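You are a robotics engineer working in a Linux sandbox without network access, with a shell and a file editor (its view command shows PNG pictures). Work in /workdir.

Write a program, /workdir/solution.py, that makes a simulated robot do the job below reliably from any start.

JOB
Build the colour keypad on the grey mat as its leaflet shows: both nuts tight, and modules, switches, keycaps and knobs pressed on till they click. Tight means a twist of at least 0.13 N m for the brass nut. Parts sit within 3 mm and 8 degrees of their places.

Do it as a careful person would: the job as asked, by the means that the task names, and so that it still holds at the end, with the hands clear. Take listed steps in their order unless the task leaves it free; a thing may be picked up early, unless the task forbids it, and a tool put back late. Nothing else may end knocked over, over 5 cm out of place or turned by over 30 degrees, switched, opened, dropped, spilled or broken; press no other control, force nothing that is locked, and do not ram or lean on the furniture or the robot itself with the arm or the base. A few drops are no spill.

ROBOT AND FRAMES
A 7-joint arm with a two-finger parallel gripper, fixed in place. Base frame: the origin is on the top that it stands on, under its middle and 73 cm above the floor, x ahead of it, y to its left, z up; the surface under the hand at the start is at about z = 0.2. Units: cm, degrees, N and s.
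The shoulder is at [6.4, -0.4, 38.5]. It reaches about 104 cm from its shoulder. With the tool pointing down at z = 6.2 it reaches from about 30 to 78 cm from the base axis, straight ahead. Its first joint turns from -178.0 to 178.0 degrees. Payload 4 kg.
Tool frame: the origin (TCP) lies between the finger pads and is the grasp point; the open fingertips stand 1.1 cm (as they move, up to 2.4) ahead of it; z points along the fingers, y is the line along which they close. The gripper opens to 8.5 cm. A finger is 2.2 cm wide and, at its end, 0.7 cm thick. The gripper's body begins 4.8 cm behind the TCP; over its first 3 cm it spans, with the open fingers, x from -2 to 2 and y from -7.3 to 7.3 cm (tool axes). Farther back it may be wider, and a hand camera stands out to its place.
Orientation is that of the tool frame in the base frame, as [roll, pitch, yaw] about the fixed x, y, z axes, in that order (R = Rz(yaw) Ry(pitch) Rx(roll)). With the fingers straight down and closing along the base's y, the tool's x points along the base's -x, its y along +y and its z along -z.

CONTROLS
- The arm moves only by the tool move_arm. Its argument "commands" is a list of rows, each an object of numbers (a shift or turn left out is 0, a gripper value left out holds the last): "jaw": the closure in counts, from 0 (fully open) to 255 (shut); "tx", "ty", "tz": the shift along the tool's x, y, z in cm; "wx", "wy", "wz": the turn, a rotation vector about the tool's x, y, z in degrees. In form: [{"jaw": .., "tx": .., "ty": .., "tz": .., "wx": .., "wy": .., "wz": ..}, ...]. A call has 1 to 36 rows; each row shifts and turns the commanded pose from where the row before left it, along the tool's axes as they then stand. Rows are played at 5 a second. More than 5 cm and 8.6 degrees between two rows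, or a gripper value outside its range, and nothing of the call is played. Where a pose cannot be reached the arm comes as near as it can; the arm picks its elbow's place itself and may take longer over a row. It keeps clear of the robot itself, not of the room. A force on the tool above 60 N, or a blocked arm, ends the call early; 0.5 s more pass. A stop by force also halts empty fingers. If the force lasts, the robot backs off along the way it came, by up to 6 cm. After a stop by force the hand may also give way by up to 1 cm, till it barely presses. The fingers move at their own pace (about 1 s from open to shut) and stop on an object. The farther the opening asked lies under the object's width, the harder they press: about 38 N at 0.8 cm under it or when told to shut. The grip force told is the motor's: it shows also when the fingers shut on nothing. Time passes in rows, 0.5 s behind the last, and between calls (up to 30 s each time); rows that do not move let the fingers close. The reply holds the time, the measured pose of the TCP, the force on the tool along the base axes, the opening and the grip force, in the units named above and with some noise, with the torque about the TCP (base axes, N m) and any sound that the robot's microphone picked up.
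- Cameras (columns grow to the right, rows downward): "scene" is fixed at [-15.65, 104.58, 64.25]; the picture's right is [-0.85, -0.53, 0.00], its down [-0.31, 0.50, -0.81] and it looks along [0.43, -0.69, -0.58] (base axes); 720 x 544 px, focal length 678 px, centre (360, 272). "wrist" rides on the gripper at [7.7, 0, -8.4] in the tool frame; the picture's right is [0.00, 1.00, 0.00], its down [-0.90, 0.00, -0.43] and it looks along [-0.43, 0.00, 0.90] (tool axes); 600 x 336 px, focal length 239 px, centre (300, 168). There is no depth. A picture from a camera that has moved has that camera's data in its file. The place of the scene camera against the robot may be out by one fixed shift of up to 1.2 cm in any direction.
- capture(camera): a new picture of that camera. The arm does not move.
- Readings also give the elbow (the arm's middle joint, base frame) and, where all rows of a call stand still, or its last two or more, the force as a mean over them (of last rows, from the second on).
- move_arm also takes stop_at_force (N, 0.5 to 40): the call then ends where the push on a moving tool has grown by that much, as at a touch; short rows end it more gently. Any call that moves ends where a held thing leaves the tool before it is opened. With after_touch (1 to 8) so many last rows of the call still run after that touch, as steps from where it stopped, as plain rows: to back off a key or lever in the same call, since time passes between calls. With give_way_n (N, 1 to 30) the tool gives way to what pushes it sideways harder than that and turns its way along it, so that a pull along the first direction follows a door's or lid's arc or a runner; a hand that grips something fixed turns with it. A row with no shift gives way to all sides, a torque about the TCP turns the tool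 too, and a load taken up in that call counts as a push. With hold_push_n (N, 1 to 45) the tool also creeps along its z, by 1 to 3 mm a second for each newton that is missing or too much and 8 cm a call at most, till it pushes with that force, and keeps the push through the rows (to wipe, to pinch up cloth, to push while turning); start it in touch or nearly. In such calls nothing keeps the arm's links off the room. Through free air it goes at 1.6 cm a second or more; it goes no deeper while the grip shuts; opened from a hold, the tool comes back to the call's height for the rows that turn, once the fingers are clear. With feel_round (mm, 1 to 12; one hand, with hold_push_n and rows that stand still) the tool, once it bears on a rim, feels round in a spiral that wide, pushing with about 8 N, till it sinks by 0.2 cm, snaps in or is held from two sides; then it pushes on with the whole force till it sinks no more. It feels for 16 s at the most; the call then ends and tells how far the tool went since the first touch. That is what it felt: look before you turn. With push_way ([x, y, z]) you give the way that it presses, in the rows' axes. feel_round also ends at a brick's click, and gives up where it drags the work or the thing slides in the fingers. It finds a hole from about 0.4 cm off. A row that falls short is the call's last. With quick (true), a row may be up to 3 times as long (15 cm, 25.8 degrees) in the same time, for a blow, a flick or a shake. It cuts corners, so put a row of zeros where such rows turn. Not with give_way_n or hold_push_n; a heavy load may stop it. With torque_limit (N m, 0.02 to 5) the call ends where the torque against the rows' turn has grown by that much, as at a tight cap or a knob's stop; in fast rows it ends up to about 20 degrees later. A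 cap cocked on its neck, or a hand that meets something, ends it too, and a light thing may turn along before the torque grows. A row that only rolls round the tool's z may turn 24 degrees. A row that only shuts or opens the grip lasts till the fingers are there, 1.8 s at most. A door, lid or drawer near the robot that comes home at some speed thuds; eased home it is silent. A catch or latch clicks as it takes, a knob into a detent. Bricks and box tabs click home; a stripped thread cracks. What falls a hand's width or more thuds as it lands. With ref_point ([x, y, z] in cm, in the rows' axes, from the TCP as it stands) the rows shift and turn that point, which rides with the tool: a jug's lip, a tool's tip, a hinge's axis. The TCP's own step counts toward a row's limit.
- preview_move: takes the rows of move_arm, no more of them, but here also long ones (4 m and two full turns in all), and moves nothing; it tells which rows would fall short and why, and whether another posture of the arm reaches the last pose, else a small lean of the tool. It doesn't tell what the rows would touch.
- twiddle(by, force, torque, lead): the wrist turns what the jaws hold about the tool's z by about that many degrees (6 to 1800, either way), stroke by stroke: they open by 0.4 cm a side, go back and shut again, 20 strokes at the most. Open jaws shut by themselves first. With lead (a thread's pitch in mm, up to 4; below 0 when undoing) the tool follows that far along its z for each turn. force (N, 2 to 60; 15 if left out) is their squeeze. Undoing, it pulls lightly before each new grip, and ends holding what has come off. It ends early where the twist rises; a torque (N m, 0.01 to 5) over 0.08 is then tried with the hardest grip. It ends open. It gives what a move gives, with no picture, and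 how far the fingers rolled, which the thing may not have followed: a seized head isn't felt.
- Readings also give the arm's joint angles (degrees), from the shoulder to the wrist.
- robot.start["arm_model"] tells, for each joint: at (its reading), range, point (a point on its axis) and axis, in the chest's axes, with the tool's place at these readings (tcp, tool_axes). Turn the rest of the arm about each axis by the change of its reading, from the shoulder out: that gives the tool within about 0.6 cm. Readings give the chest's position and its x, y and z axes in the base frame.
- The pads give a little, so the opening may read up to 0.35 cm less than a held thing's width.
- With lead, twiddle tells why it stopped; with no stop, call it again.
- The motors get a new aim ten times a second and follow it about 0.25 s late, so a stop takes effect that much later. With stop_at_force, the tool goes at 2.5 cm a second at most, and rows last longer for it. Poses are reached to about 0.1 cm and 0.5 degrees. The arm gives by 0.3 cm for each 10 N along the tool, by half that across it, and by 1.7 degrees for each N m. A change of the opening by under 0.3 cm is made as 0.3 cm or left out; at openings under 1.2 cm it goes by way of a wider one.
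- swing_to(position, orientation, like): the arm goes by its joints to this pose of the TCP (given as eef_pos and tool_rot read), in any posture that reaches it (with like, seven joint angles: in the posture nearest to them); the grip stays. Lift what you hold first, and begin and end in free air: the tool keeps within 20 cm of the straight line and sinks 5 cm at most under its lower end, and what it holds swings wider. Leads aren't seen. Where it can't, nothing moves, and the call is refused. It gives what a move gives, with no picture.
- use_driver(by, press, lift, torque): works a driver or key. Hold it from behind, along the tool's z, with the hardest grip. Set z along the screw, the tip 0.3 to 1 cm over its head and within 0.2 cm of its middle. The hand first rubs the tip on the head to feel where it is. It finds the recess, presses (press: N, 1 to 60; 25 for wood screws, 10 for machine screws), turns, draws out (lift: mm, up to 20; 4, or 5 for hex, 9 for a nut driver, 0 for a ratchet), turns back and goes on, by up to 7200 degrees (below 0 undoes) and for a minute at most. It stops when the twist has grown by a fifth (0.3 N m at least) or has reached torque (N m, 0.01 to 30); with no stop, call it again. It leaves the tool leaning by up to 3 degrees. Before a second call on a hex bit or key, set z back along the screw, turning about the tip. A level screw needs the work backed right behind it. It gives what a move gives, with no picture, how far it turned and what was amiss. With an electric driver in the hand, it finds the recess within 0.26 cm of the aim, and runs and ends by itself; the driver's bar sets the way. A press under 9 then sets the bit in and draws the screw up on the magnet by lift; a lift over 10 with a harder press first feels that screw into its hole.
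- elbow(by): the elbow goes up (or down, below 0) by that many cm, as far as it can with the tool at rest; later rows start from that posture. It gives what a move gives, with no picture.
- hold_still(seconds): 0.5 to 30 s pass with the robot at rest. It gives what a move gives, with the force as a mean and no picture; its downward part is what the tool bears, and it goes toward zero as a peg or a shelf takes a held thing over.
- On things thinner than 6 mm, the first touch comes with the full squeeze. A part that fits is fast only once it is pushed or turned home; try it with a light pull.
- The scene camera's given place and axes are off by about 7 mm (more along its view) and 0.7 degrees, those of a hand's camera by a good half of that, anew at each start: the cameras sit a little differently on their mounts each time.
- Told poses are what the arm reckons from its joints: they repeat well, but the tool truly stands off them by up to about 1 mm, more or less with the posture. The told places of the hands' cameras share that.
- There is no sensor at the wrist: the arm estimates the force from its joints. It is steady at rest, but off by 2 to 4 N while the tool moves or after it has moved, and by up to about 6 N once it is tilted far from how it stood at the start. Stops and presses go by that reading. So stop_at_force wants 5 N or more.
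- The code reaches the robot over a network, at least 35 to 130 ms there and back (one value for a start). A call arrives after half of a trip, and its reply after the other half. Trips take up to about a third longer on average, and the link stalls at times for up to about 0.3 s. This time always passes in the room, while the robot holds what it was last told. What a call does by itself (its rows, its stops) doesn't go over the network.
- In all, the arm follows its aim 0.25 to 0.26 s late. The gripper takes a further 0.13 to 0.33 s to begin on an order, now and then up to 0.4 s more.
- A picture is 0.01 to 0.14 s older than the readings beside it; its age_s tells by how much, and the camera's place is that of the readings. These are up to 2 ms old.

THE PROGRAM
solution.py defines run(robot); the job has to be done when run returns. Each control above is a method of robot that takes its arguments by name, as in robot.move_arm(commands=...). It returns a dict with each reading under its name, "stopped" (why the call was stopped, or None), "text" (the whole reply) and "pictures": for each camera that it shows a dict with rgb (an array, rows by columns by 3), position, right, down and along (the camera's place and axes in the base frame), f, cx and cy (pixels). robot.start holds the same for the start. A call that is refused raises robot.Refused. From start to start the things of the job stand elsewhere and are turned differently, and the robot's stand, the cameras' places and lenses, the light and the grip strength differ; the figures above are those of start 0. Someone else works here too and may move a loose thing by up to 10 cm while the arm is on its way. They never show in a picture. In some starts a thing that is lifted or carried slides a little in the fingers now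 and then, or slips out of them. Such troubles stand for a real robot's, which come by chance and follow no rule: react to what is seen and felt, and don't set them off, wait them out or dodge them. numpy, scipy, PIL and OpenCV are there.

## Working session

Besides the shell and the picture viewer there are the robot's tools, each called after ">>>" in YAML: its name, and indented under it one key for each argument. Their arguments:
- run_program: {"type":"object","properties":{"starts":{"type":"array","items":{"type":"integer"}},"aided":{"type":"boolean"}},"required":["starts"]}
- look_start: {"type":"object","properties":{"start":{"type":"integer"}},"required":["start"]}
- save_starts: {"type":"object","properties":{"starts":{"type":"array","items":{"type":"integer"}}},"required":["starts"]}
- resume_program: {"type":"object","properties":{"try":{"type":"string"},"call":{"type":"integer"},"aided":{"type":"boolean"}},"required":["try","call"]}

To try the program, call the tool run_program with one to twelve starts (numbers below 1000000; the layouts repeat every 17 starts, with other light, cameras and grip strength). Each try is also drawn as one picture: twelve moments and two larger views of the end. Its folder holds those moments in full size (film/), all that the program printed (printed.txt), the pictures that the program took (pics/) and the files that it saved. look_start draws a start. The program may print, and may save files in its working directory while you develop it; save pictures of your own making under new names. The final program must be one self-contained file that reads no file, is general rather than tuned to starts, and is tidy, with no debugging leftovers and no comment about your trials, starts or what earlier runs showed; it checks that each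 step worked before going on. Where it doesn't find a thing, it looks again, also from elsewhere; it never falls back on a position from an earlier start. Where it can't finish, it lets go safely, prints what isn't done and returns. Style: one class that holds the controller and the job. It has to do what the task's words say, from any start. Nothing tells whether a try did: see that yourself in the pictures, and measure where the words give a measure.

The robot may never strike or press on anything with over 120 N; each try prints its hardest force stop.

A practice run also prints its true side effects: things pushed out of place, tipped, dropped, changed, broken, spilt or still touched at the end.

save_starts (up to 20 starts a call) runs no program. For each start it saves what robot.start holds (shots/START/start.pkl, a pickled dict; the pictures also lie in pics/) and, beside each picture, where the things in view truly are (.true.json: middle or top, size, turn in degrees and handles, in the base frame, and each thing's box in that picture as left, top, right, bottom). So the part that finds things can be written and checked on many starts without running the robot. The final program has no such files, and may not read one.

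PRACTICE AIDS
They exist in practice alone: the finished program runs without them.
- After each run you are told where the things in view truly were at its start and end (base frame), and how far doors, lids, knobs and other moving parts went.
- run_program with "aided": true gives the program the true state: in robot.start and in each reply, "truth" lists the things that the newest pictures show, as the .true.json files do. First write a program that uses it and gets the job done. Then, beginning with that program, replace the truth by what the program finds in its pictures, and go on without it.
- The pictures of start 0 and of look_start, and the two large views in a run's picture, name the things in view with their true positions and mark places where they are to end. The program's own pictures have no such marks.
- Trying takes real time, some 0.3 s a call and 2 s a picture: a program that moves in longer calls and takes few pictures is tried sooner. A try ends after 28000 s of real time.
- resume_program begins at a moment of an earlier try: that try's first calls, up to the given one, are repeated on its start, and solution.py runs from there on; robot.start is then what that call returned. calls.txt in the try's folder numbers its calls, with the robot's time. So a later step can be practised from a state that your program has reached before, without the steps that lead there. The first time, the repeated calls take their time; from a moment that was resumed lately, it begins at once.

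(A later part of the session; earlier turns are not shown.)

View /workdir/v/m0.png

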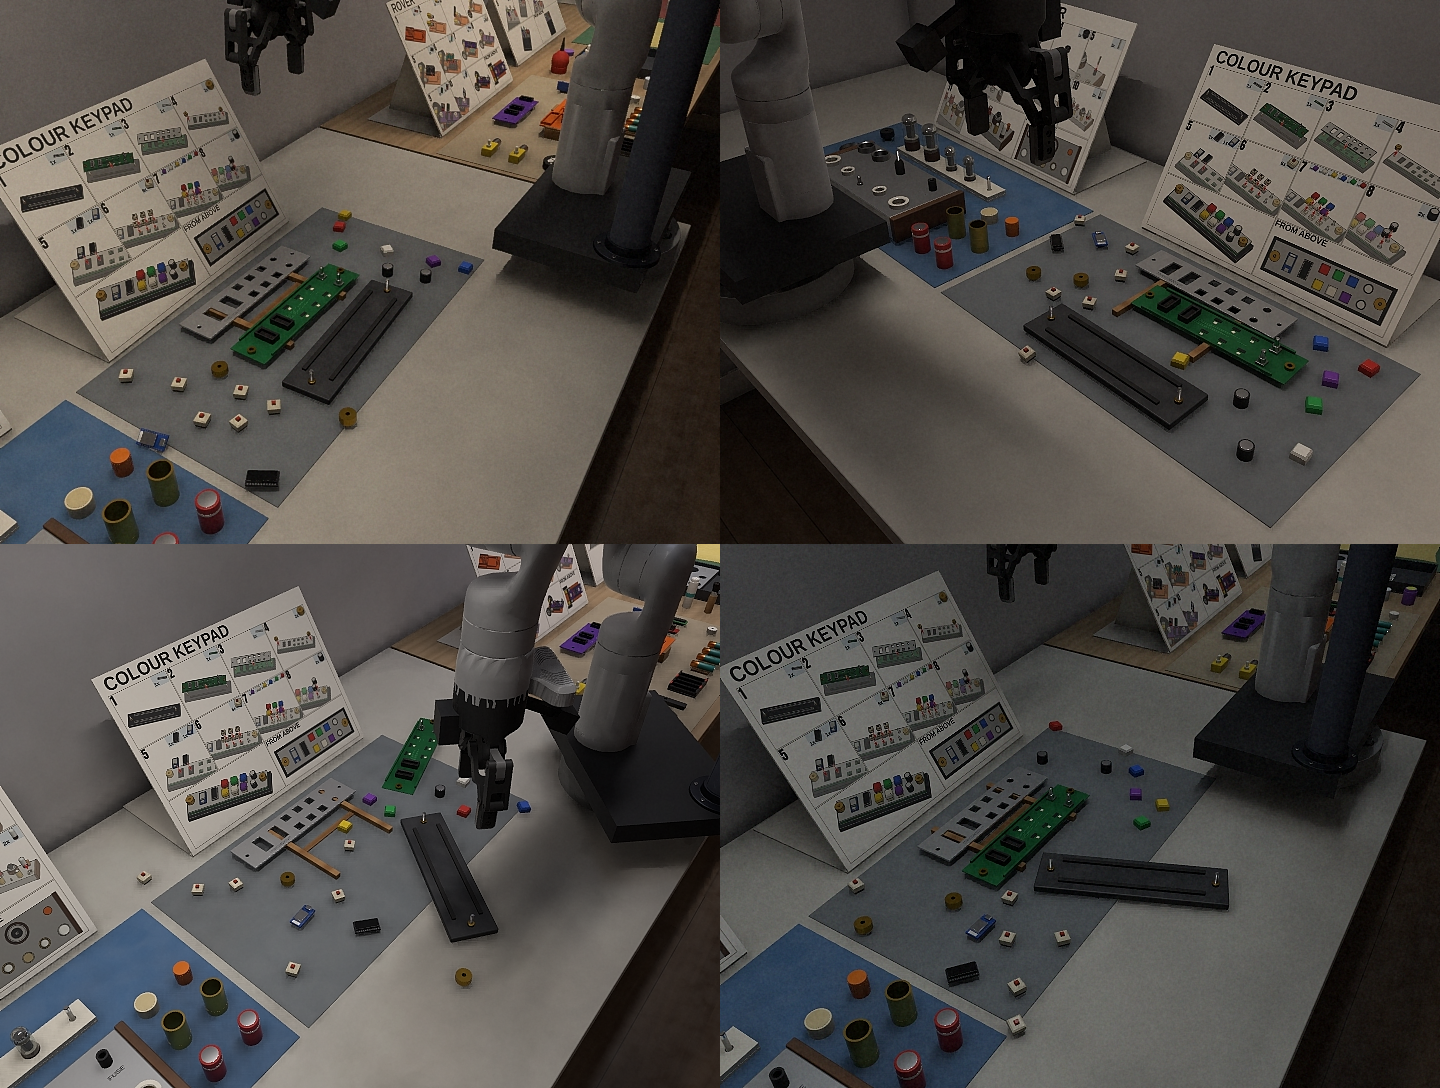

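View /workdir/v/leaf0.png

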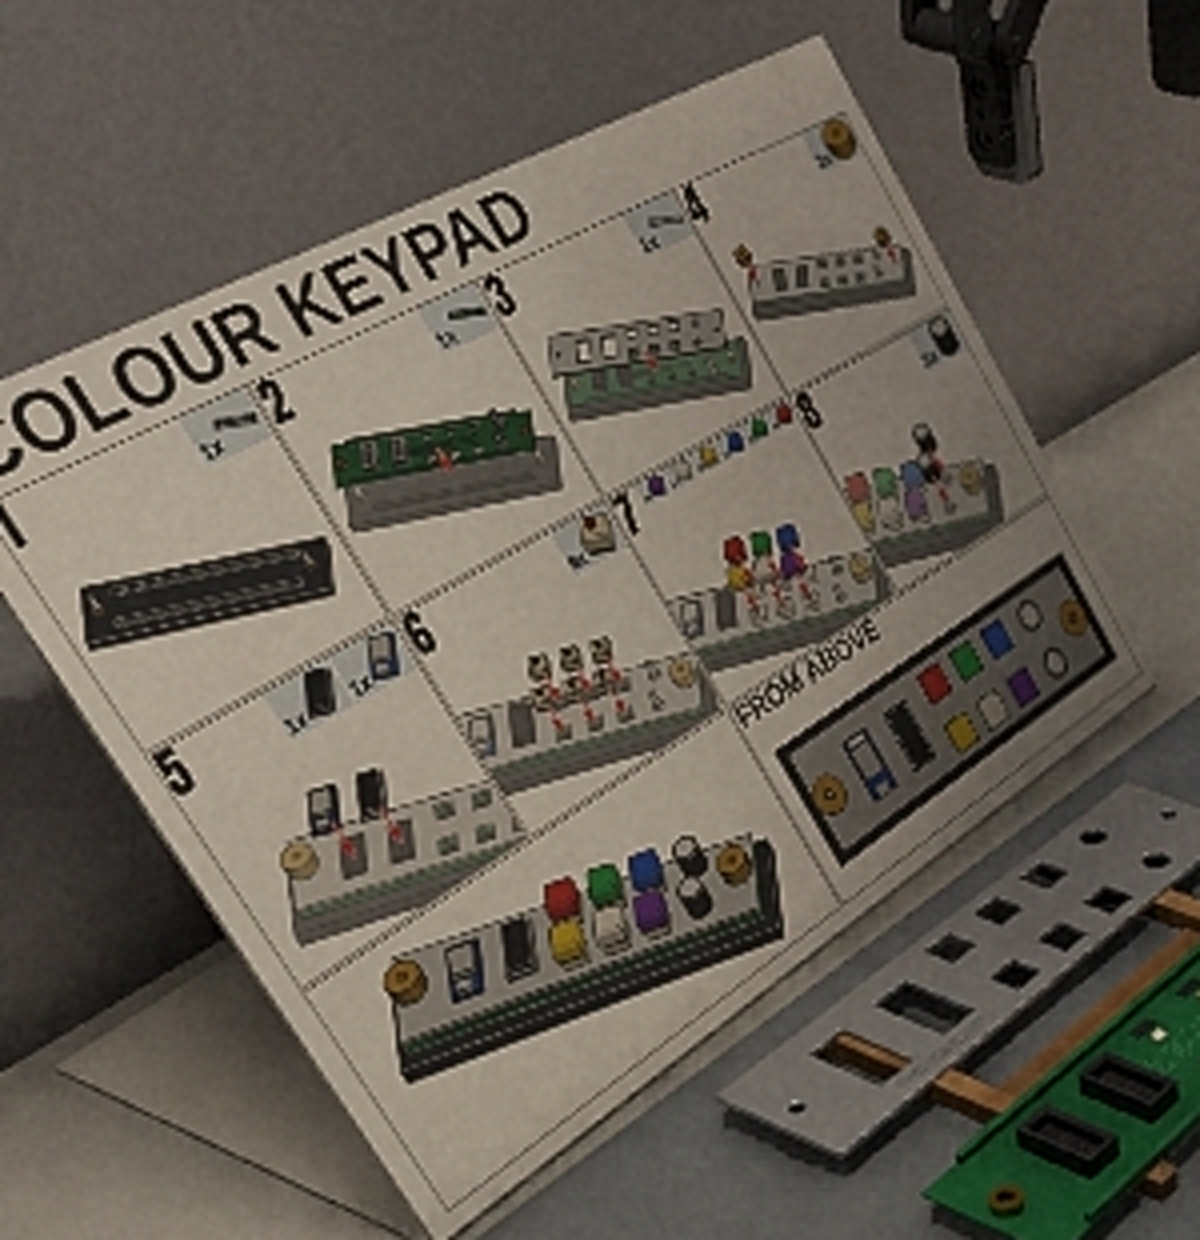

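View /workdir/v/m4.png

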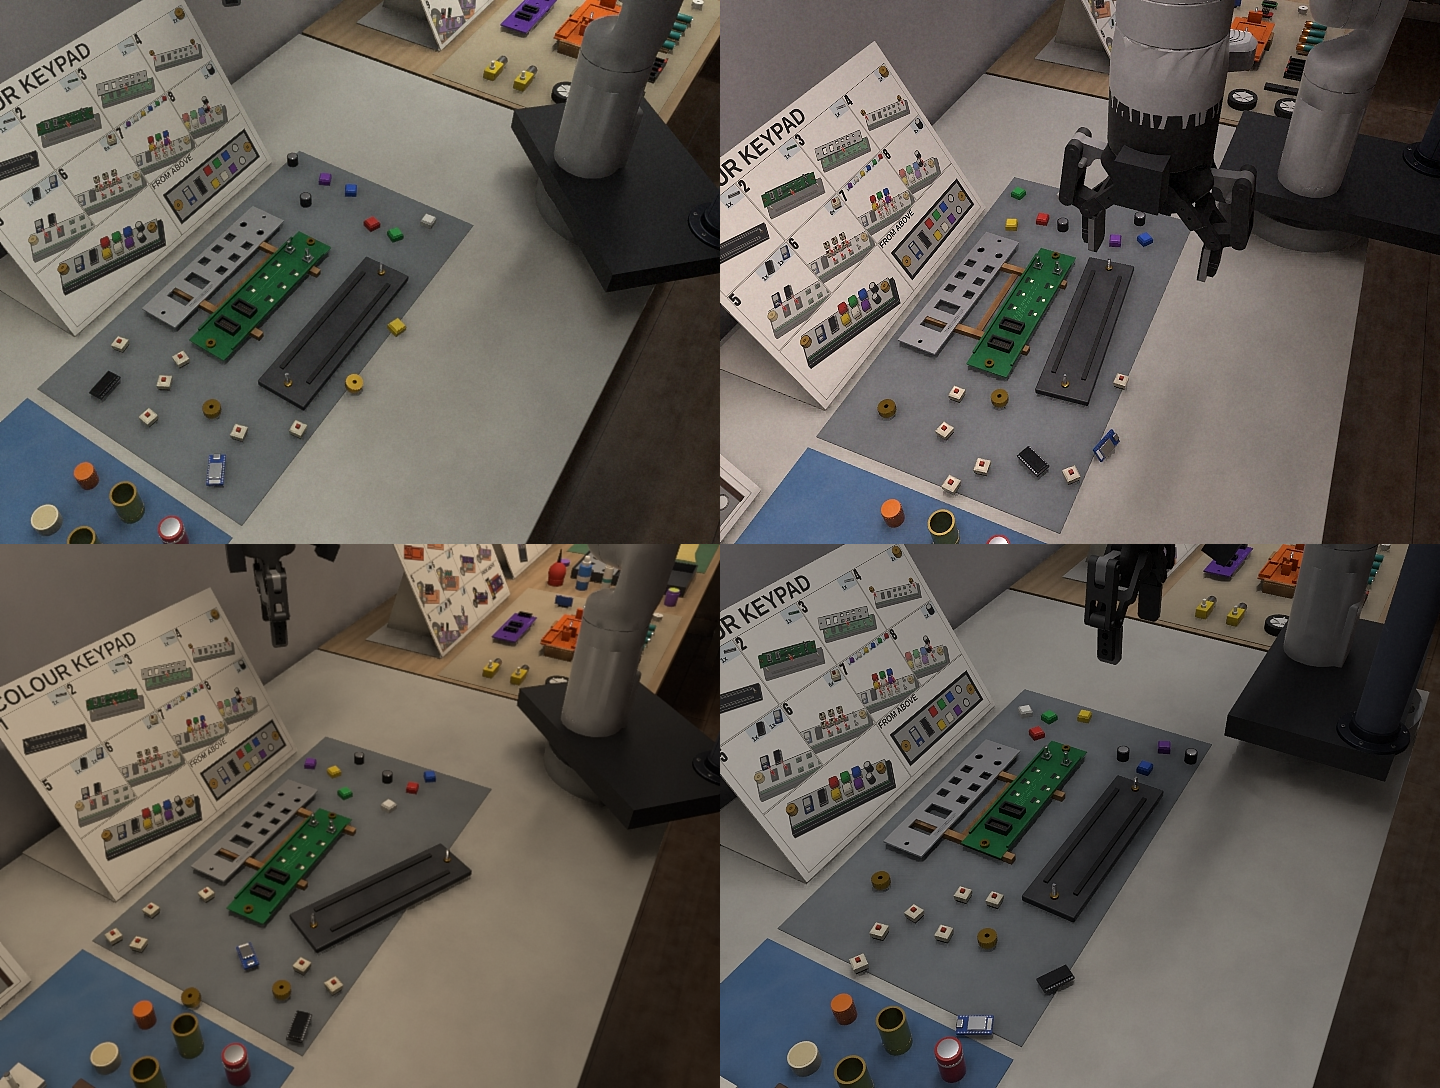

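View /workdir/v/m8.png

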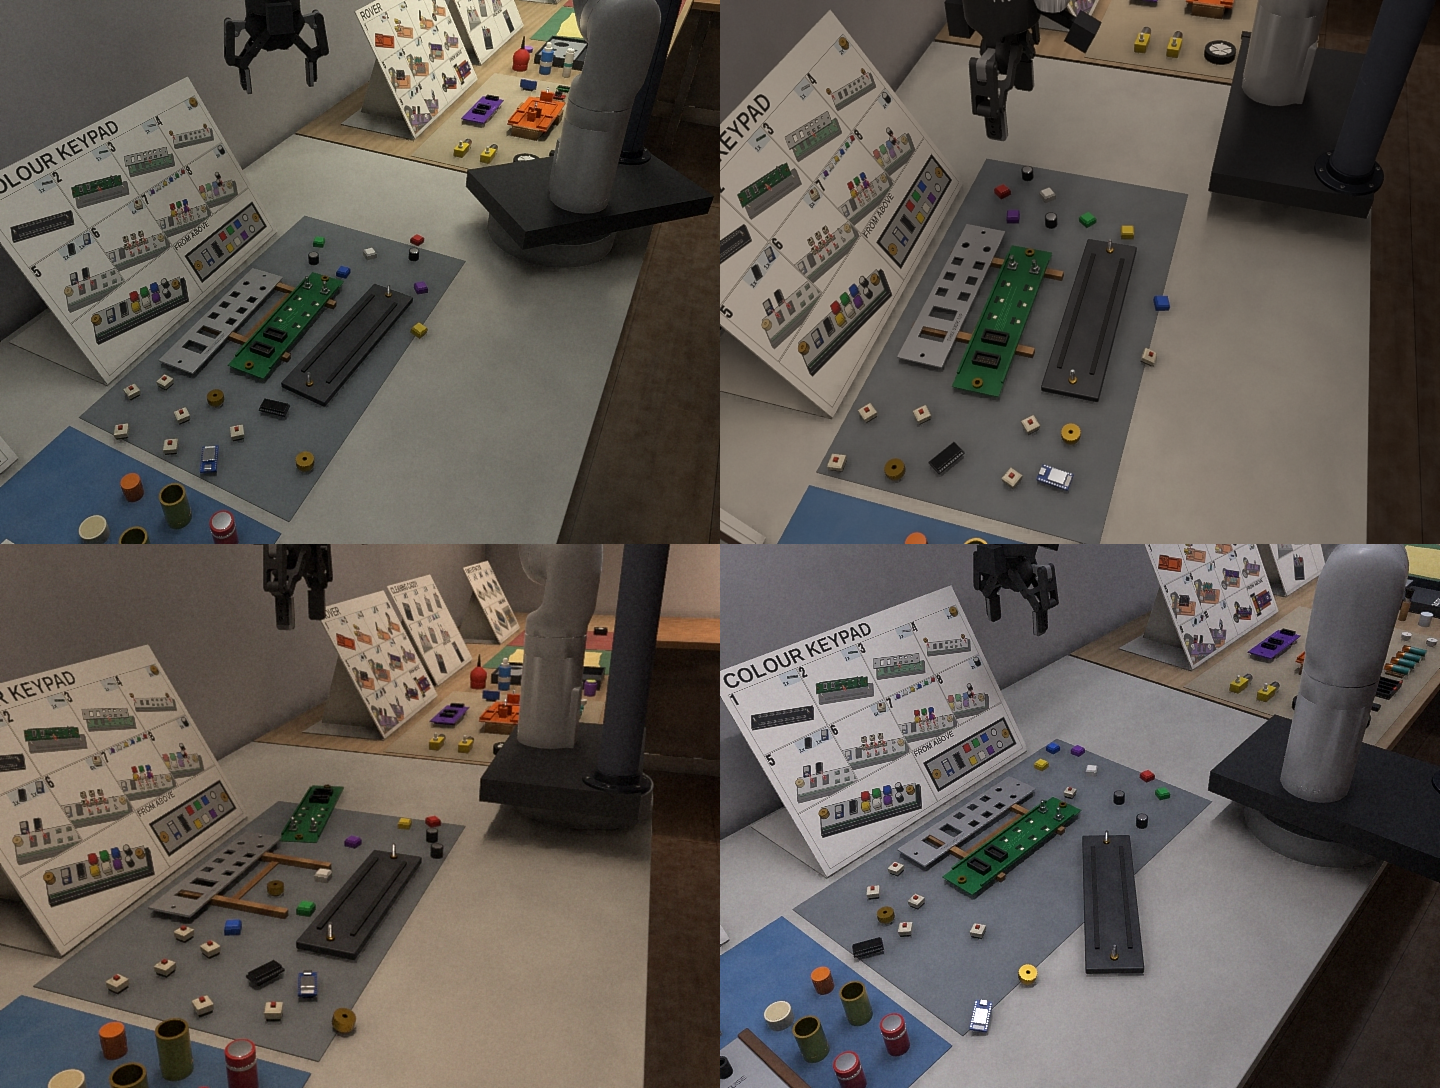

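View /workdir/v/m12.png

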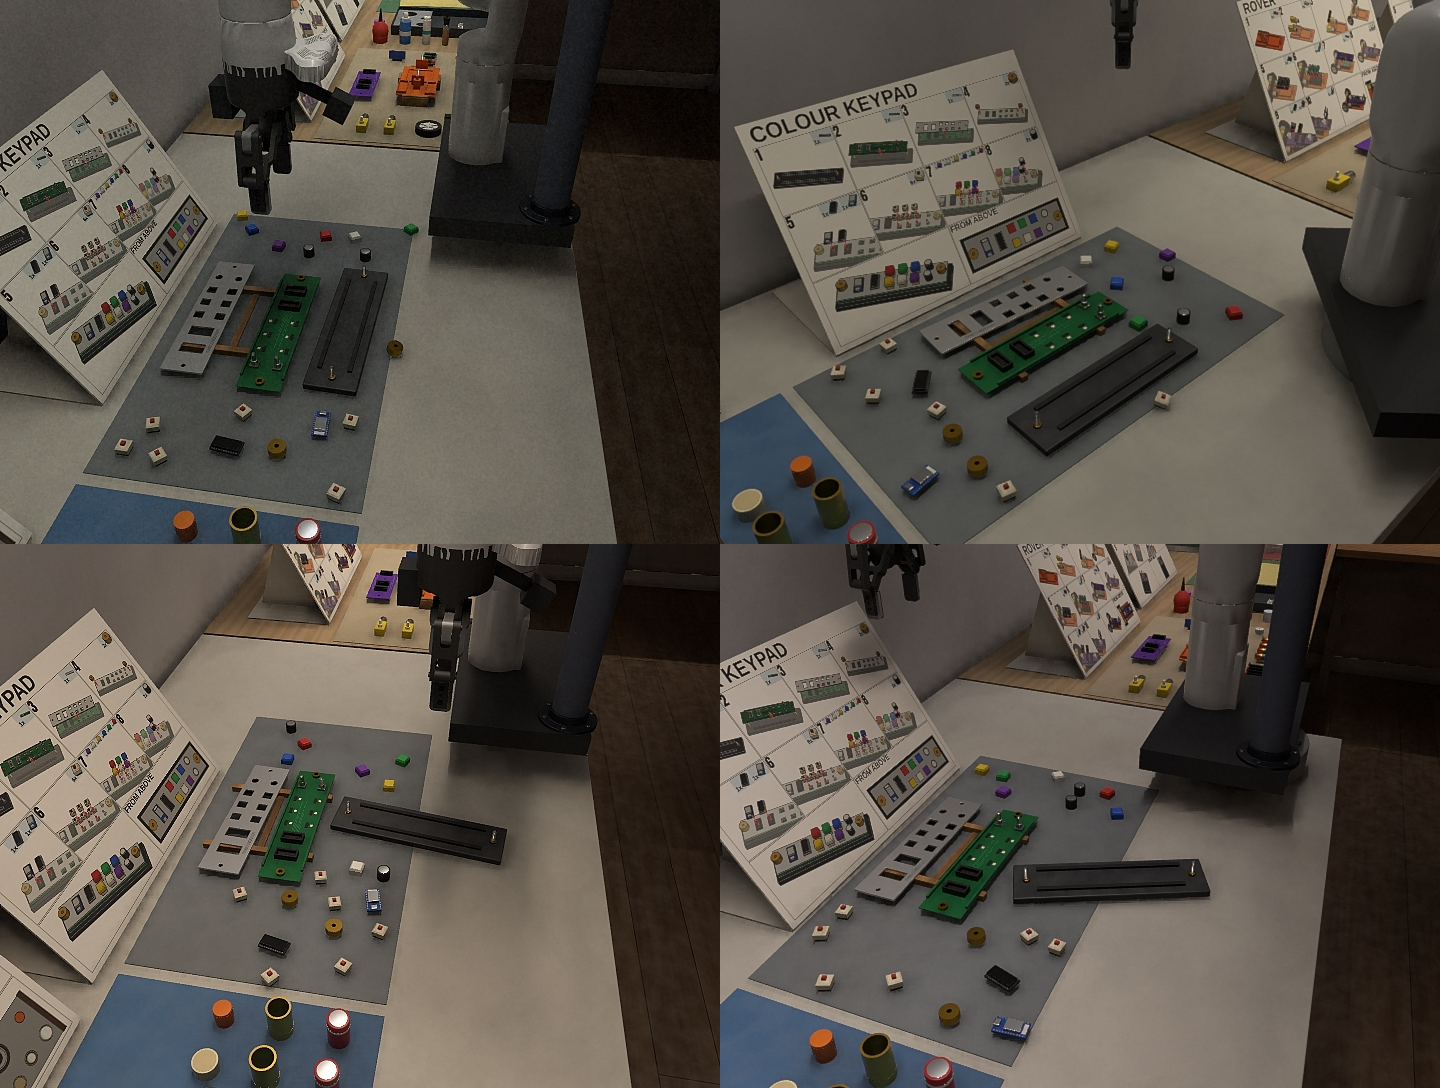

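View /workdir/v/w.png

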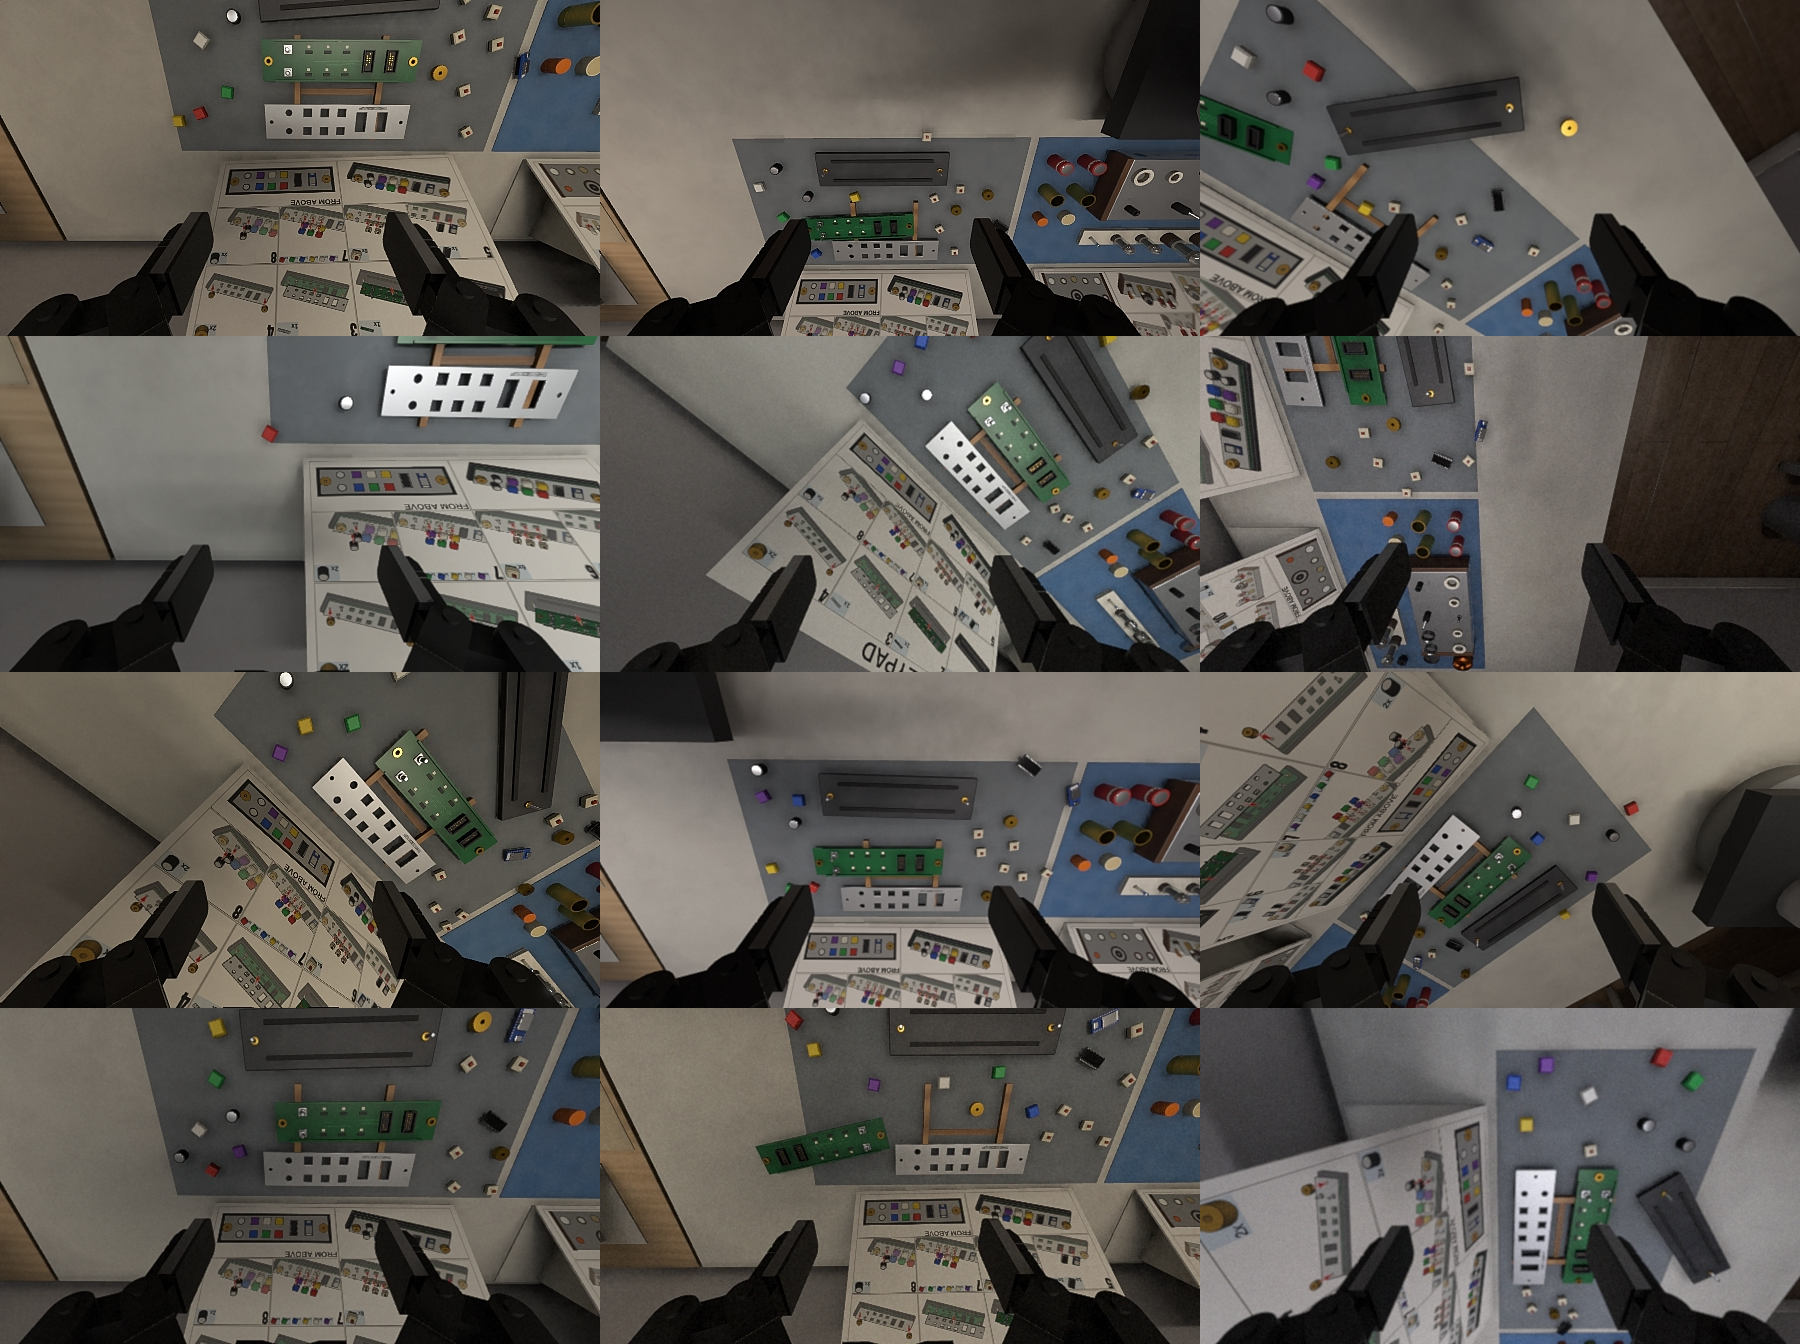

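```bash
cd /workdir; cat > show_truth.py <<'E'
import json,sys,pickle,numpy as np
for s in sys.argv[1:]:
    d=pickle.load(open(f'shots/{s}/start.pkl','rb'))
    print('== start',s,d['eef_pos'],d['tool_rot'], d['pictures']['scene']['position'],d['pictures']['scene']['f'],d['pictures']['wrist']['f'],d['joint angles'])
    t=json.load(open(f'shots/{s}/pics/000_scene.true.json'))
    o=[]
    for th in t['things']:
        c=th['centre']
        if th['tilt'] or th['size'][0]>10 : o.append(f"{th['name'].split()[-1] if th['size'][0]>10 else th['name']} {c} y{th['yaw']:.0f} t{th['tilt']}")
    r=[np.hypot(*th['centre'][:2]) for th in t['things']]
    print('   ','; '.join(o), ' r:',round(min(r)),round(max(r)), len(r))
E
python3 show_truth.py $(seq 0 16)
```

```text
== start 0 [38.83, 36.72, 32.5] [-180.0, 0.0, 179.9] [-15.65 104.58  64.25] 678.0 239.0 [43.3, 29.0, -7.5, 83.5, 4.0, 67.7, 128.5]
    base [22.8, 43.5, 1.9] y-86 t0; board [32.1, 43.0, 2.4] y-90 t0; plate [41.4, 43.0, 1.4] y-90 t0; radio module [32.6, 71.2, 0.8] y-76 t35  r: 26 78 16
== start 1 [9.45, -44.36, 33.32] [180.0, 0.0, -180.0] [-29.87 -95.76  61.53] 747.3 239.0 [-80.5, 22.2, 7.5, 92.7, -3.1, 65.4, -91.3]
    base [21.1, -47.0, 1.9] y-90 t0; board [34.7, -52.6, 2.4] y-87 t0; plate [41.4, -47.0, 1.4] y-90 t0; key switch [14.6, -38.9, 1.0] y177 t12  r: 37 82 16
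== start 2 [35.44, 28.67, 24.26] [180.0, 0.0, -180.0] [52.56 84.28 71.65] 637.3 239.0 [36.9, 25.8, -9.8, 107.1, 5.8, 47.6, 130.3]
    base [35.5, 19.1, 1.8] y98 t1; board [34.9, -11.8, 1.4] y-116 t0; plate [57.9, 5.6, 1.4] y-135 t0; blue keycap [19.4, 5.7, 0.7] y5 t7  r: 20 83 16
== start 3 [42.85, 19.35, 26.64] [-180.0, 0.1, -180.0] [-21.71 106.47  64.63] 709.7 239.0 [5.4, 27.3, -31.3, 103.7, 17.2, 53.7, 135.8]
    base [10.0, 44.3, 1.8] y24 t1; board [27.1, 43.0, 2.4] y-90 t0; plate [35.4, 42.3, 1.4] y-91 t0; key switch [9.7, 70.8, 1.0] y61 t13; red keycap [40.7, 15.4, 0.8] y150 t9  r: 30 77 16
== start 4 [52.65, -13.42, 34.93] [-180.0, 0.0, 179.9] [55.94 74.2  79.37] 747.3 239.0 [14.2, 32.2, 50.5, 83.7, -25.1, 75.9, -142.0]
    base [45.3, 15.5, 1.9] y-135 t0; board [53.9, 7.6, 2.4] y-136 t0; plate [59.7, 1.1, 1.4] y-135 t0; brass nut [45.1, 24.5, 0.8] y53 t11  r: 34 77 16
== start 5 [55.0, -10.94, 34.74] [180.0, 0.0, -180.0] [94.26 -2.18 73.14] 685.2 239.0 [13.3, 33.0, 44.5, 80.2, -23.2, 76.1, -148.0]
    base [37.4, -22.8, 1.9] y-175 t0; board [38.0, -32.1, 2.4] y180 t0; plate [38.1, -41.9, 1.4] y178 t0; radio module [53.9, -14.1, 0.8] y-107 t50  r: 28 72 16
== start 6 [53.11, -11.47, 26.72] [180.0, 0.0, 180.0] [64.43 79.11 65.95] 665.7 239.0 [13.3, 36.1, 43.9, 92.0, -27.3, 63.0, -142.4]
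    base [45.5, 19.0, 1.9] y19 t0; board [56.0, 9.8, 2.4] y-133 t0; plate [59.7, 1.1, 1.4] y-135 t0; brass nut [71.5, 29.1, 0.8] y-10 t10  r: 31 82 16
== start 7 [17.79, 42.4, 31.23] [180.0, 0.0, 180.0] [ -7.59 101.81  67.28] 731.2 239.0 [69.1, 23.3, -7.4, 95.5, 3.3, 61.4, 102.6]
    base [20.7, 42.2, 1.9] y-91 t0; board [32.8, 38.7, 2.4] y-90 t0; plate [41.4, 43.0, 1.4] y-90 t0; radio module [20.2, 70.9, 0.8] y116 t10  r: 34 79 16
== start 8 [-8.87, -45.11, 29.94] [-180.0, 0.0, 180.0] [ 83.92 -62.25  63.94] 651.1 239.0 [-105.4, 27.9, 4.5, 90.1, -2.4, 62.1, -69.5]
    base [17.4, -42.2, 1.9] y132 t0; board [11.1, -49.9, 2.4] y137 t0; plate [7.3, -58.9, 1.4] y137 t0  r: 24 78 16
== start 9 [33.92, 36.53, 27.49] [-180.0, 0.0, 179.9] [ 8.73 98.7  76.39] 742.8 239.0 [47.8, 28.2, -6.9, 95.1, 3.9, 56.9, 123.9]
    base [23.1, 41.8, 1.9] y-88 t0; board [33.7, 45.1, 2.4] y-89 t0; plate [41.4, 43.0, 1.4] y-90 t0; key switch [14.8, 46.5, 1.0] y178 t20; blue keycap [14.9, 37.6, 0.8] y-158 t9  r: 38 83 16
== start 10 [33.46, 31.72, 32.71] [-180.0, 0.0, -179.9] [ -7.18 116.24  44.22] 722.4 239.0 [43.2, 19.9, -7.8, 97.7, 3.0, 62.6, 128.2]
    base [21.1, 43.0, 1.9] y-90 t0; board [39.3, 18.1, 1.4] y102 t0; plate [41.4, 43.0, 1.4] y-90 t0; brass nut [14.8, 65.6, 0.8] y50 t15  r: 26 78 16
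== start 11 [14.54, -46.66, 25.33] [180.0, 0.0, -180.0] [87.45 24.24 65.02] 693.5 239.0 [-76.6, 31.2, 4.8, 94.3, -3.0, 54.7, -97.5]
    base [33.6, -14.8, 1.8] y39 t1; board [33.0, -32.1, 2.4] y180 t0; plate [33.0, -41.4, 1.4] y180 t0; brass nut [50.3, -14.7, 0.8] y51 t13; radio module [57.8, -14.9, 0.9] y-56 t11  r: 24 68 16
== start 12 [29.37, 41.52, 25.56] [-180.0, 0.0, -179.9] [  8.29 107.15  65.4 ] 667.3 239.0 [55.7, 31.7, -7.3, 93.3, 4.6, 55.4, 115.5]
    base [21.5, 37.1, 1.9] y-92 t0; board [30.6, 39.3, 2.4] y89 t0; plate [41.4, 38.0, 1.4] y-90 t0; brass nut [14.6, 40.8, 0.8] y4 t12  r: 19 76 16
== start 13 [36.95, -32.7, 27.63] [180.0, 0.0, 180.0] [37.92 75.73 62.87] 747.3 239.0 [-43.1, 26.6, 5.2, 97.2, -2.8, 56.3, -130.6]
    base [38.3, 8.4, 1.9] y-135 t0; board [46.0, 0.6, 2.4] y-135 t0; plate [52.0, -5.8, 1.4] y-138 t0; key switch [31.9, 11.0, 1.0] y-18 t13  r: 22 71 16
== start 14 [12.93, 44.13, 30.54] [180.0, 0.0, 180.0] [ 10.62 106.96  67.08] 659.9 239.0 [76.2, 24.5, -6.8, 94.9, 3.2, 60.8, 96.1]
    base [14.7, 36.0, 1.8] y174 t1; board [32.1, 38.0, 2.4] y-90 t0; plate [40.0, 38.1, 1.4] y-92 t0  r: 28 71 16
== start 15 [47.93, 25.8, 28.79] [180.0, 0.1, -179.9] [-10.   108.37  57.82] 678.6 239.0 [15.5, 33.4, -25.7, 86.9, 15.5, 63.2, 135.6]
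    base [10.0, 40.9, 1.8] y25 t1; board [27.1, 43.0, 2.4] y-90 t0; plate [36.4, 43.0, 1.4] y-90 t0  r: 27 76 16
== start 16 [47.47, -26.42, 34.92] [180.0, 0.0, 180.0] [59.84 54.11 79.55] 678.7 239.0 [-17.5, 28.2, 24.2, 81.7, -11.7, 72.5, -137.4]
    base [38.4, 8.1, 1.9] y-133 t0; board [45.1, 0.7, 2.4] y-135 t0; plate [52.6, -5.9, 1.4] y-135 t0  r: 25 72 16
```

```bash
cd /workdir; python3 - <<'E'
import pickle,numpy as np
from scipy.spatial.transform import Rotation as Ro
np.set_printoptions(precision=3,suppress=True)
for s in range(17):
    d=pickle.load(open(f'shots/{s}/start.pkl','rb'))
    R=Ro.from_euler('xyz',d['tool_rot'],degrees=True).as_matrix(); p=np.array(d['eef_pos'])
    w=d['pictures']['wrist']
    print(s,R.T@(w['position']-p),R.T@w['right'],R.T@w['along'],w['cx'],w['cy'],d['arm_model']['point'][0],d['chest position'])
E
cat > solution.py <<'E'
import numpy as np, time, os, pickle
from scipy.spatial.transform import Rotation as Ro
def down(yaw,pitch=0):
    return Ro.from_euler('z',yaw,degrees=True).as_matrix()@np.diag([1,-1,-1.])@Ro.from_euler('y',pitch,degrees=True).as_matrix()
class X:
    def __init__(s,robot):
        s.r=robot; s.last=robot.start; s.shots=[]
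    def pose(s):
        return np.array(s.last['eef_pos']),Ro.from_euler('xyz',s.last['tool_rot'],degrees=True).as_matrix()
    def go(s,p,R,jaw=None,**kw):
        p0,R0=s.pose(); p=np.array(p,float)
        rv=Ro.from_matrix(R0.T@R).as_rotvec(degrees=True)
        n=int(max(1,np.ceil(np.linalg.norm(p-p0)/4),np.ceil(np.linalg.norm(rv)/8)))
        rows=[];Rk=R0
        for i in range(n):
            t=Rk.T@(p-p0)/n
            row=dict(tx=t[0],ty=t[1],tz=t[2],wx=rv[0]/n,wy=rv[1]/n,wz=rv[2]/n)
            if jaw is not None: row['jaw']=jaw
            rows.append({k:float(v) for k,v in row.items()}); Rk=Rk@Ro.from_rotvec(rv/n,degrees=True).as_matrix()
        t=time.time()
        s.last=s.r.move_arm(commands=rows,**kw)
        print('go',p,'->',s.last['eef_pos'],s.last['tool_rot'],s.last['stopped'],list(s.last.get('pictures',{})),round(time.time()-t,2),s.last['time'])
    def snap(s):
        t=time.time()
        r=s.r.capture(camera='wrist'); s.shots.append(r); print('snap',round(time.time()-t,2),r['eef_pos'],r['tool_rot'],r['time'])
        return r
def run(robot):
    print(os.getcwd(), os.listdir('.'))
    x=X(robot)
    x.go([32,43,20],down(180)); print(x.last['text']); print(x.snap()['text'])
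    # leaflet
    x.go([47,36,10],down(180,-5)); x.snap()
    x.go([47,50,10],down(180,-5)); x.snap()
    x.go([45,36,15],down(180,-15)); x.snap()
    x.go([45,50,15],down(180,-15)); x.snap()
    for (px,py) in [(41.4,36),(41.4,50),(32.1,50),(32.1,43),(32.1,35),(22.8,34),(22.8,53),(33.7,58.4),(28.8,60),(18.3,68.9)]:
        x.go([px+2,py,5.5],down(180)); x.snap()
    x.go([34,25,12],down(180)); x.snap()
    x.go([38,25,4],down(180)); x.snap()
    x.go([26,28,4],down(180)); x.snap()
    print(robot.preview_move(commands=[dict(tx=-60.)])['text'])
    print(robot.preview_move(commands=[dict(tx=-60.)]))
    pickle.dump(x.shots,open('shots.pkl','wb'))
E
```

```text
0 [ 7.76  -0.154 -8.42 ] [0.002 1.    0.001] [-0.431  0.     0.902] 300.0 168.0 [6.0, 0.0, -12.83] [0.01, -0.0, 38.48]
1 [ 7.68 -0.21 -8.41] [-0.001  1.     0.002] [-0.432 -0.002  0.902] 300.0 168.0 [6.0, 0.0, -12.83] [-0.0, -0.0, 38.48]
2 [ 7.71  0.09 -8.44] [-0.     1.     0.001] [-0.431 -0.001  0.902] 300.0 168.0 [6.0, 0.0, -12.83] [0.02, -0.0, 38.49]
3 [ 7.765 -0.05  -8.434] [ 0.001  1.    -0.001] [-0.429  0.002  0.903] 300.0 168.0 [6.0, 0.0, -12.83] [0.01, 0.01, 38.49]
4 [ 7.78  -0.024 -8.42 ] [ 0.     1.    -0.001] [-0.429  0.001  0.903] 300.0 168.0 [6.0, 0.0, -12.83] [-0.01, 0.01, 38.48]
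5 [ 7.78 -0.15 -8.44] [-0.     1.     0.001] [-0.429 -0.001  0.903] 300.0 168.0 [6.0, 0.0, -12.83] [0.01, 0.0, 38.46]
6 [ 7.57  0.13 -8.44] [ 0.     1.    -0.002] [-0.431  0.002  0.902] 300.0 168.0 [6.0, 0.0, -12.83] [-0.0, -0.0, 38.5]
7 [ 7.77 -0.07 -8.41] [ 0.001  1.    -0.   ] [-0.431  0.001  0.902] 300.0 168.0 [6.0, 0.0, -12.83] [0.01, 0.02, 38.46]
8 [ 7.65 -0.13 -8.43] [0.    1.    0.001] [-0.43  -0.001  0.903] 300.0 168.0 [6.0, 0.0, -12.83] [-0.0, 0.01, 38.47]
9 [ 7.8   -0.044 -8.41 ] [-0.001  1.    -0.   ] [-0.43  -0.     0.903] 300.0 168.0 [6.0, 0.0, -12.83] [0.02, 0.01, 38.48]
10 [ 7.63   0.133 -8.4  ] [ 0.     1.    -0.002] [-0.43   0.001  0.903] 300.0 168.0 [6.0, 0.0, -12.83] [-0.01, -0.01, 38.49]
11 [ 7.68  0.18 -8.39] [ 0.001  1.    -0.002] [-0.429  0.002  0.903] 300.0 168.0 [6.0, 0.0, -12.83] [-0.0, 0.01, 38.49]
12 [ 7.62  -0.117 -8.43 ] [-0.002  1.     0.   ] [-0.43  -0.001  0.903] 300.0 168.0 [6.0, 0.0, -12.83] [0.01, 0.01, 38.48]
13 [ 7.68  0.14 -8.42] [ 0.     1.    -0.001] [-0.43   0.001  0.903] 300.0 168.0 [6.0, 0.0, -12.83] [0.0, 0.0, 38.47]
14 [ 7.8  -0.09 -8.42] [-0.     1.     0.001] [-0.43  -0.001  0.903] 300.0 168.0 [6.0, 0.0, -12.83] [-0.01, 0.02, 38.47]
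15 [ 7.535  0.073 -8.413] [-0.  1. -0.] [-0.428  0.     0.904] 300.0 168.0 [6.0, 0.0, -12.83] [0.0, 0.01, 38.47]
16 [ 7.56  0.08 -8.45] [ 0.  1. -0.] [-0.429  0.     0.903] 300.0 168.0 [6.0, 0.0, -12.83] [0.01, -0.0, 38.48]
```

>>> run_program:
  starts: [0]
  aided: true

```text
start 0: the program crashed; ended at 1 s after 2 calls; force stops 0; side effects: none; picture: runs/002_start0/film.png
truly, at the start (base frame, cm): keypad base middle [22.8, 43.5, 1.9], turned -86.0 degrees; keypad board middle [32.1, 43.0, 2.4], turned -90.0 degrees; switch plate middle [41.4, 43.0, 1.4], turned -90.0 degrees; brass nut middle [33.7, 58.4, 0.9], turned -5.0 degrees; brass nut middle [15.2, 56.5, 0.9], turned -28.0 degrees; radio module middle [32.6, 71.2, 0.8], turned -76.0 degrees; screen module middle [18.3, 68.9, 0.9], turned -59.0 degrees; key switch middle [29.8, 66.0, 1.1], turned -73.0 degrees; key switch middle [23.8, 59.8, 1.1], turned 129.0 degrees; key switch middle [36.3, 63.1, 1.1], turned 24.0 degrees; key switch middle [28.8, 60.0, 1.1], turned 24.0 degrees; key switch middle [43.1, 65.5, 1.1], turned -143.0 degrees; key switch middle [25.7, 64.1, 1.1], turned 80.0 degrees; red keycap middle [40.2, 20.3, 0.8], turned 18.0 degrees; green keycap middle [36.8, 25.2, 0.8], turned -101.0 degrees; blue keycap middle [16.5, 20.0, 0.8], turned -89.0 degrees
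truly, at the end (base frame, cm): keypad base middle [22.8, 43.5, 1.9], turned -86.0 degrees; keypad board middle [32.1, 43.0, 2.4], turned -90.0 degrees; switch plate middle [41.4, 43.0, 1.4], turned -90.0 degrees; brass nut middle [33.7, 58.4, 0.9], turned -5.0 degrees; brass nut middle [15.2, 56.5, 0.9], turned -28.0 degrees; radio module middle [32.6, 71.2, 0.8], turned -76.0 degrees; screen module middle [18.3, 68.9, 0.9], turned -59.0 degrees; key switch middle [29.8, 66.0, 1.1], turned -73.0 degrees; key switch middle [23.8, 59.8, 1.1], turned 129.0 degrees; key switch middle [36.3, 63.1, 1.1], turned 24.0 degrees; key switch middle [28.8, 60.0, 1.1], turned 24.0 degrees; key switch middle [43.1, 65.5, 1.1], turned -143.0 degrees; key switch middle [25.7, 64.1, 1.1], turned 80.0 degrees; red keycap middle [40.2, 20.3, 0.8], turned 18.0 degrees; green keycap middle [36.8, 25.2, 0.8], turned -101.0 degrees; blue keycap middle [16.5, 20.0, 0.8], turned -89.0 degrees
/workdir/runs/002_start0 ['.link', 'solution.py', 'printed.txt', 'pics']
go [32. 43. 20.] -> [32.03, 43.01, 20.01] [-179.9, 0.1, 179.9] None [] 0.57 1.4
time: 1.4
eef_pos: [32.03, 43.01, 20.01]
tool_rot: [-179.9, 0.1, 179.9]
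contact_force: [-0.7, -1.0, -0.6]
wrist_torque: [0.14, -0.06, 0.16]
grip_width: 8.52
gripper_force: 0.2
joint angles: [54.5, 39.1, -6.8, 91.3, 5.8, 50.0, 116.3]
elbow: [21.78, 21.32, 71.2]
joints allow a turn about the tool's z of: [350.0, -100.0]
chest position: [0.01, -0.0, 38.48]
chest axes: [[1.0, 0.0, 0.0], [0.0, 1.0, 0.0], [0.0, 0.0, 1.0]]
Traceback (most recent call last):
  File "solution.py", line 30, in run
    x.go([32,43,20],down(180)); print(x.last['text']); print(x.snap()['text'])
                                                             ~~~~~~^^
  File "solution.py", line 25, in snap
    r=s.r.capture(camera='wrist'); s.shots.append(r); print('snap',round(time.time()-t,2),r['eef_pos'],r['tool_rot'],r['time'])
                                                                                          ~^^^^^^^^^^^
KeyError: 'eef_pos'
```

```bash
cd /workdir; python3 - <<'E'
s=open('solution.py').read()
s=s.replace("s.shots.append(r); print('snap',round(time.time()-t,2),r['eef_pos'],r['tool_rot'],r['time'])","r['last']=s.last; s.shots.append(r)")
s=s.replace("print(x.last['text']); print(x.snap()['text'])","r=x.snap(); print(list(r), r['text'], list(x.last))")
s=s.replace("    print(robot.preview_move(commands=[dict(tx=-60.)])['text'])\n","")
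open('solution.py','w').write(s)
E
```

```text
(no output)
```

>>> run_program:
  starts: [0]
  aided: true

```text
start 0: the program ran to its end; ended at 31 s after 37 calls; force stops 0; side effects: none; picture: runs/003_start0/film.png
truly, at the start (base frame, cm): keypad base middle [22.8, 43.5, 1.9], turned -86.0 degrees; keypad board middle [32.1, 43.0, 2.4], turned -90.0 degrees; switch plate middle [41.4, 43.0, 1.4], turned -90.0 degrees; brass nut middle [33.7, 58.4, 0.9], turned -5.0 degrees; brass nut middle [15.2, 56.5, 0.9], turned -28.0 degrees; radio module middle [32.6, 71.2, 0.8], turned -76.0 degrees; screen module middle [18.3, 68.9, 0.9], turned -59.0 degrees; key switch middle [29.8, 66.0, 1.1], turned -73.0 degrees; key switch middle [23.8, 59.8, 1.1], turned 129.0 degrees; key switch middle [36.3, 63.1, 1.1], turned 24.0 degrees; key switch middle [28.8, 60.0, 1.1], turned 24.0 degrees; key switch middle [43.1, 65.5, 1.1], turned -143.0 degrees; key switch middle [25.7, 64.1, 1.1], turned 80.0 degrees; red keycap middle [40.2, 20.3, 0.8], turned 18.0 degrees; green keycap middle [36.8, 25.2, 0.8], turned -101.0 degrees; blue keycap middle [16.5, 20.0, 0.8], turned -89.0 degrees
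truly, at the end (base frame, cm): keypad base middle [22.8, 43.5, 1.9], turned -86.0 degrees; keypad board middle [32.1, 43.0, 2.4], turned -90.0 degrees; switch plate middle [41.4, 43.0, 1.4], turned -90.0 degrees; brass nut middle [33.7, 58.4, 0.9], turned -5.0 degrees; brass nut middle [15.2, 56.5, 0.9], turned -28.0 degrees; radio module middle [32.6, 71.2, 0.8], turned -76.0 degrees; screen module middle [18.3, 68.9, 0.9], turned -59.0 degrees; key switch middle [29.8, 66.0, 1.1], turned -73.0 degrees; key switch middle [23.8, 59.8, 1.1], turned 129.0 degrees; key switch middle [36.3, 63.1, 1.1], turned 24.0 degrees; key switch middle [28.8, 60.0, 1.1], turned 24.0 degrees; key switch middle [43.1, 65.5, 1.1], turned -143.0 degrees; key switch middle [25.7, 64.1, 1.1], turned 80.0 degrees; red keycap middle [40.2, 20.3, 0.8], turned 18.0 degrees; green keycap middle [36.8, 25.2, 0.8], turned -101.0 degrees; blue keycap middle [16.5, 20.0, 0.8], turned -89.0 degrees
.01] [180.0, 0.2, -179.6] None [] 0.62 30.7
{'stopped': None, 'text': 'would fall short: row 1 (row 1: joint 4 at its end (1 is at the shoulder); short by 12.0 cm and 0.0 degrees; no clear posture reaches the last pose from here)', 'would fall short': 'row 1 (row 1: joint 4 at its end (1 is at the shoulder); short by 12.0 cm and 0.0 degrees; no clear posture reaches the last pose from here)', 'truth': [{'name': 'keypad base', 'centre': [22.8, 43.5, 1.9], 'size': [25.0, 7.0, 3.3], 'yaw': -86.0, 'tilt': 0, 'foot_top_z': [0.2, 3.5]}, {'name': 'keypad board', 'centre': [32.1, 43.0, 2.4], 'size': [23.6, 5.8, 2.3], 'yaw': -90.0, 'tilt': 0, 'foot_top_z': [1.2, 3.5]}, {'name': 'switch plate', 'centre': [41.4, 43.0, 1.4], 'size': [23.6, 5.8, 0.3], 'yaw': -90.0, 'tilt': 0, 'foot_top_z': [1.2, 1.5]}, {'name': 'brass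 nut', 'centre': [33.7, 58.4, 0.9], 'size': [2.1, 2.1, 1.4], 'yaw': -5.0, 'tilt': 0, 'foot_top_z': [0.2, 1.6]}, {'name': 'brass nut', 'centre': [15.2, 56.5, 0.9], 'size': [2.1, 2.1, 1.4], 'yaw': -28.0, 'tilt': 0, 'foot_top_z': [0.2, 1.6]}, {'name': 'radio module', 'centre': [32.6, 71.2, 0.8], 'size': [1.9, 3.6, 1.3], 'yaw': -76.0, 'tilt': 35, 'foot_top_z': [-0.3, 1.9]}, {'name': 'screen module', 'centre': [18.3, 68.9, 0.9], 'size': [1.9, 3.6, 1.3], 'yaw': -59.0, 'tilt': 0, 'foot_top_z': [0.2, 1.5]}, {'name': 'key switch', 'centre': [29.8, 66.0, 1.1], 'size': [1.6, 1.6, 1.7], 'yaw': -73.0, 'tilt': 0, 'foot_top_z': [0.2, 1.9]}, {'name': 'key switch', 'centre': [23.8, 59.8, 1.1], 'size': [1.6, 1.6, 1.7], 'yaw': 129.0, 'tilt': 0, 'foot_top_z': [0.2, 1.9]}, {'name': 'key switch', 'centre': [36.3, 63.1, 1.1], 'size': [1.6, 1.6, 1.7], 'yaw': 24.0, 'tilt': 0, 'foot_top_z': [0.2, 1.9]}, {'name': 'key switch', 'centre': [28.8, 60.0, 1.1], 'size': [1.6, 1.6, 1.7], 'yaw': 24.0, 'tilt': 0, 'foot_top_z': [0.2, 1.9]}, {'name': 'key switch', 'centre': [43.1, 65.5, 1.1], 'size': [1.6, 1.6, 1.7], 'yaw': -143.0, 'tilt': 0, 'foot_top_z': [0.2, 1.9]}, {'name': 'key switch', 'centre': [25.7, 64.1, 1.1], 'size': [1.6, 1.6, 1.7], 'yaw': 80.0, 'tilt': 0, 'foot_top_z': [0.2, 1.9]}, {'name': 'red keycap', 'centre': [40.2, 20.3, 0.8], 'size': [1.8, 1.8, 1.2], 'yaw': 18.0, 'tilt': 0, 'foot_top_z': [0.2, 1.4]}, {'name': 'green keycap', 'centre': [36.8, 25.2, 0.8], 'size': [1.8, 1.8, 1.2], 'yaw': -101.0, 'tilt': 0, 'foot_top_z': [0.2, 1.4]}, {'name': 'blue keycap', 'centre': [16.5, 20.0, 0.8], 'size': [1.8, 1.8, 1.2], 'yaw': -89.0, 'tilt': 0, 'foot_top_z': [0.2, 1.4]}], 'pictures': {}}
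```

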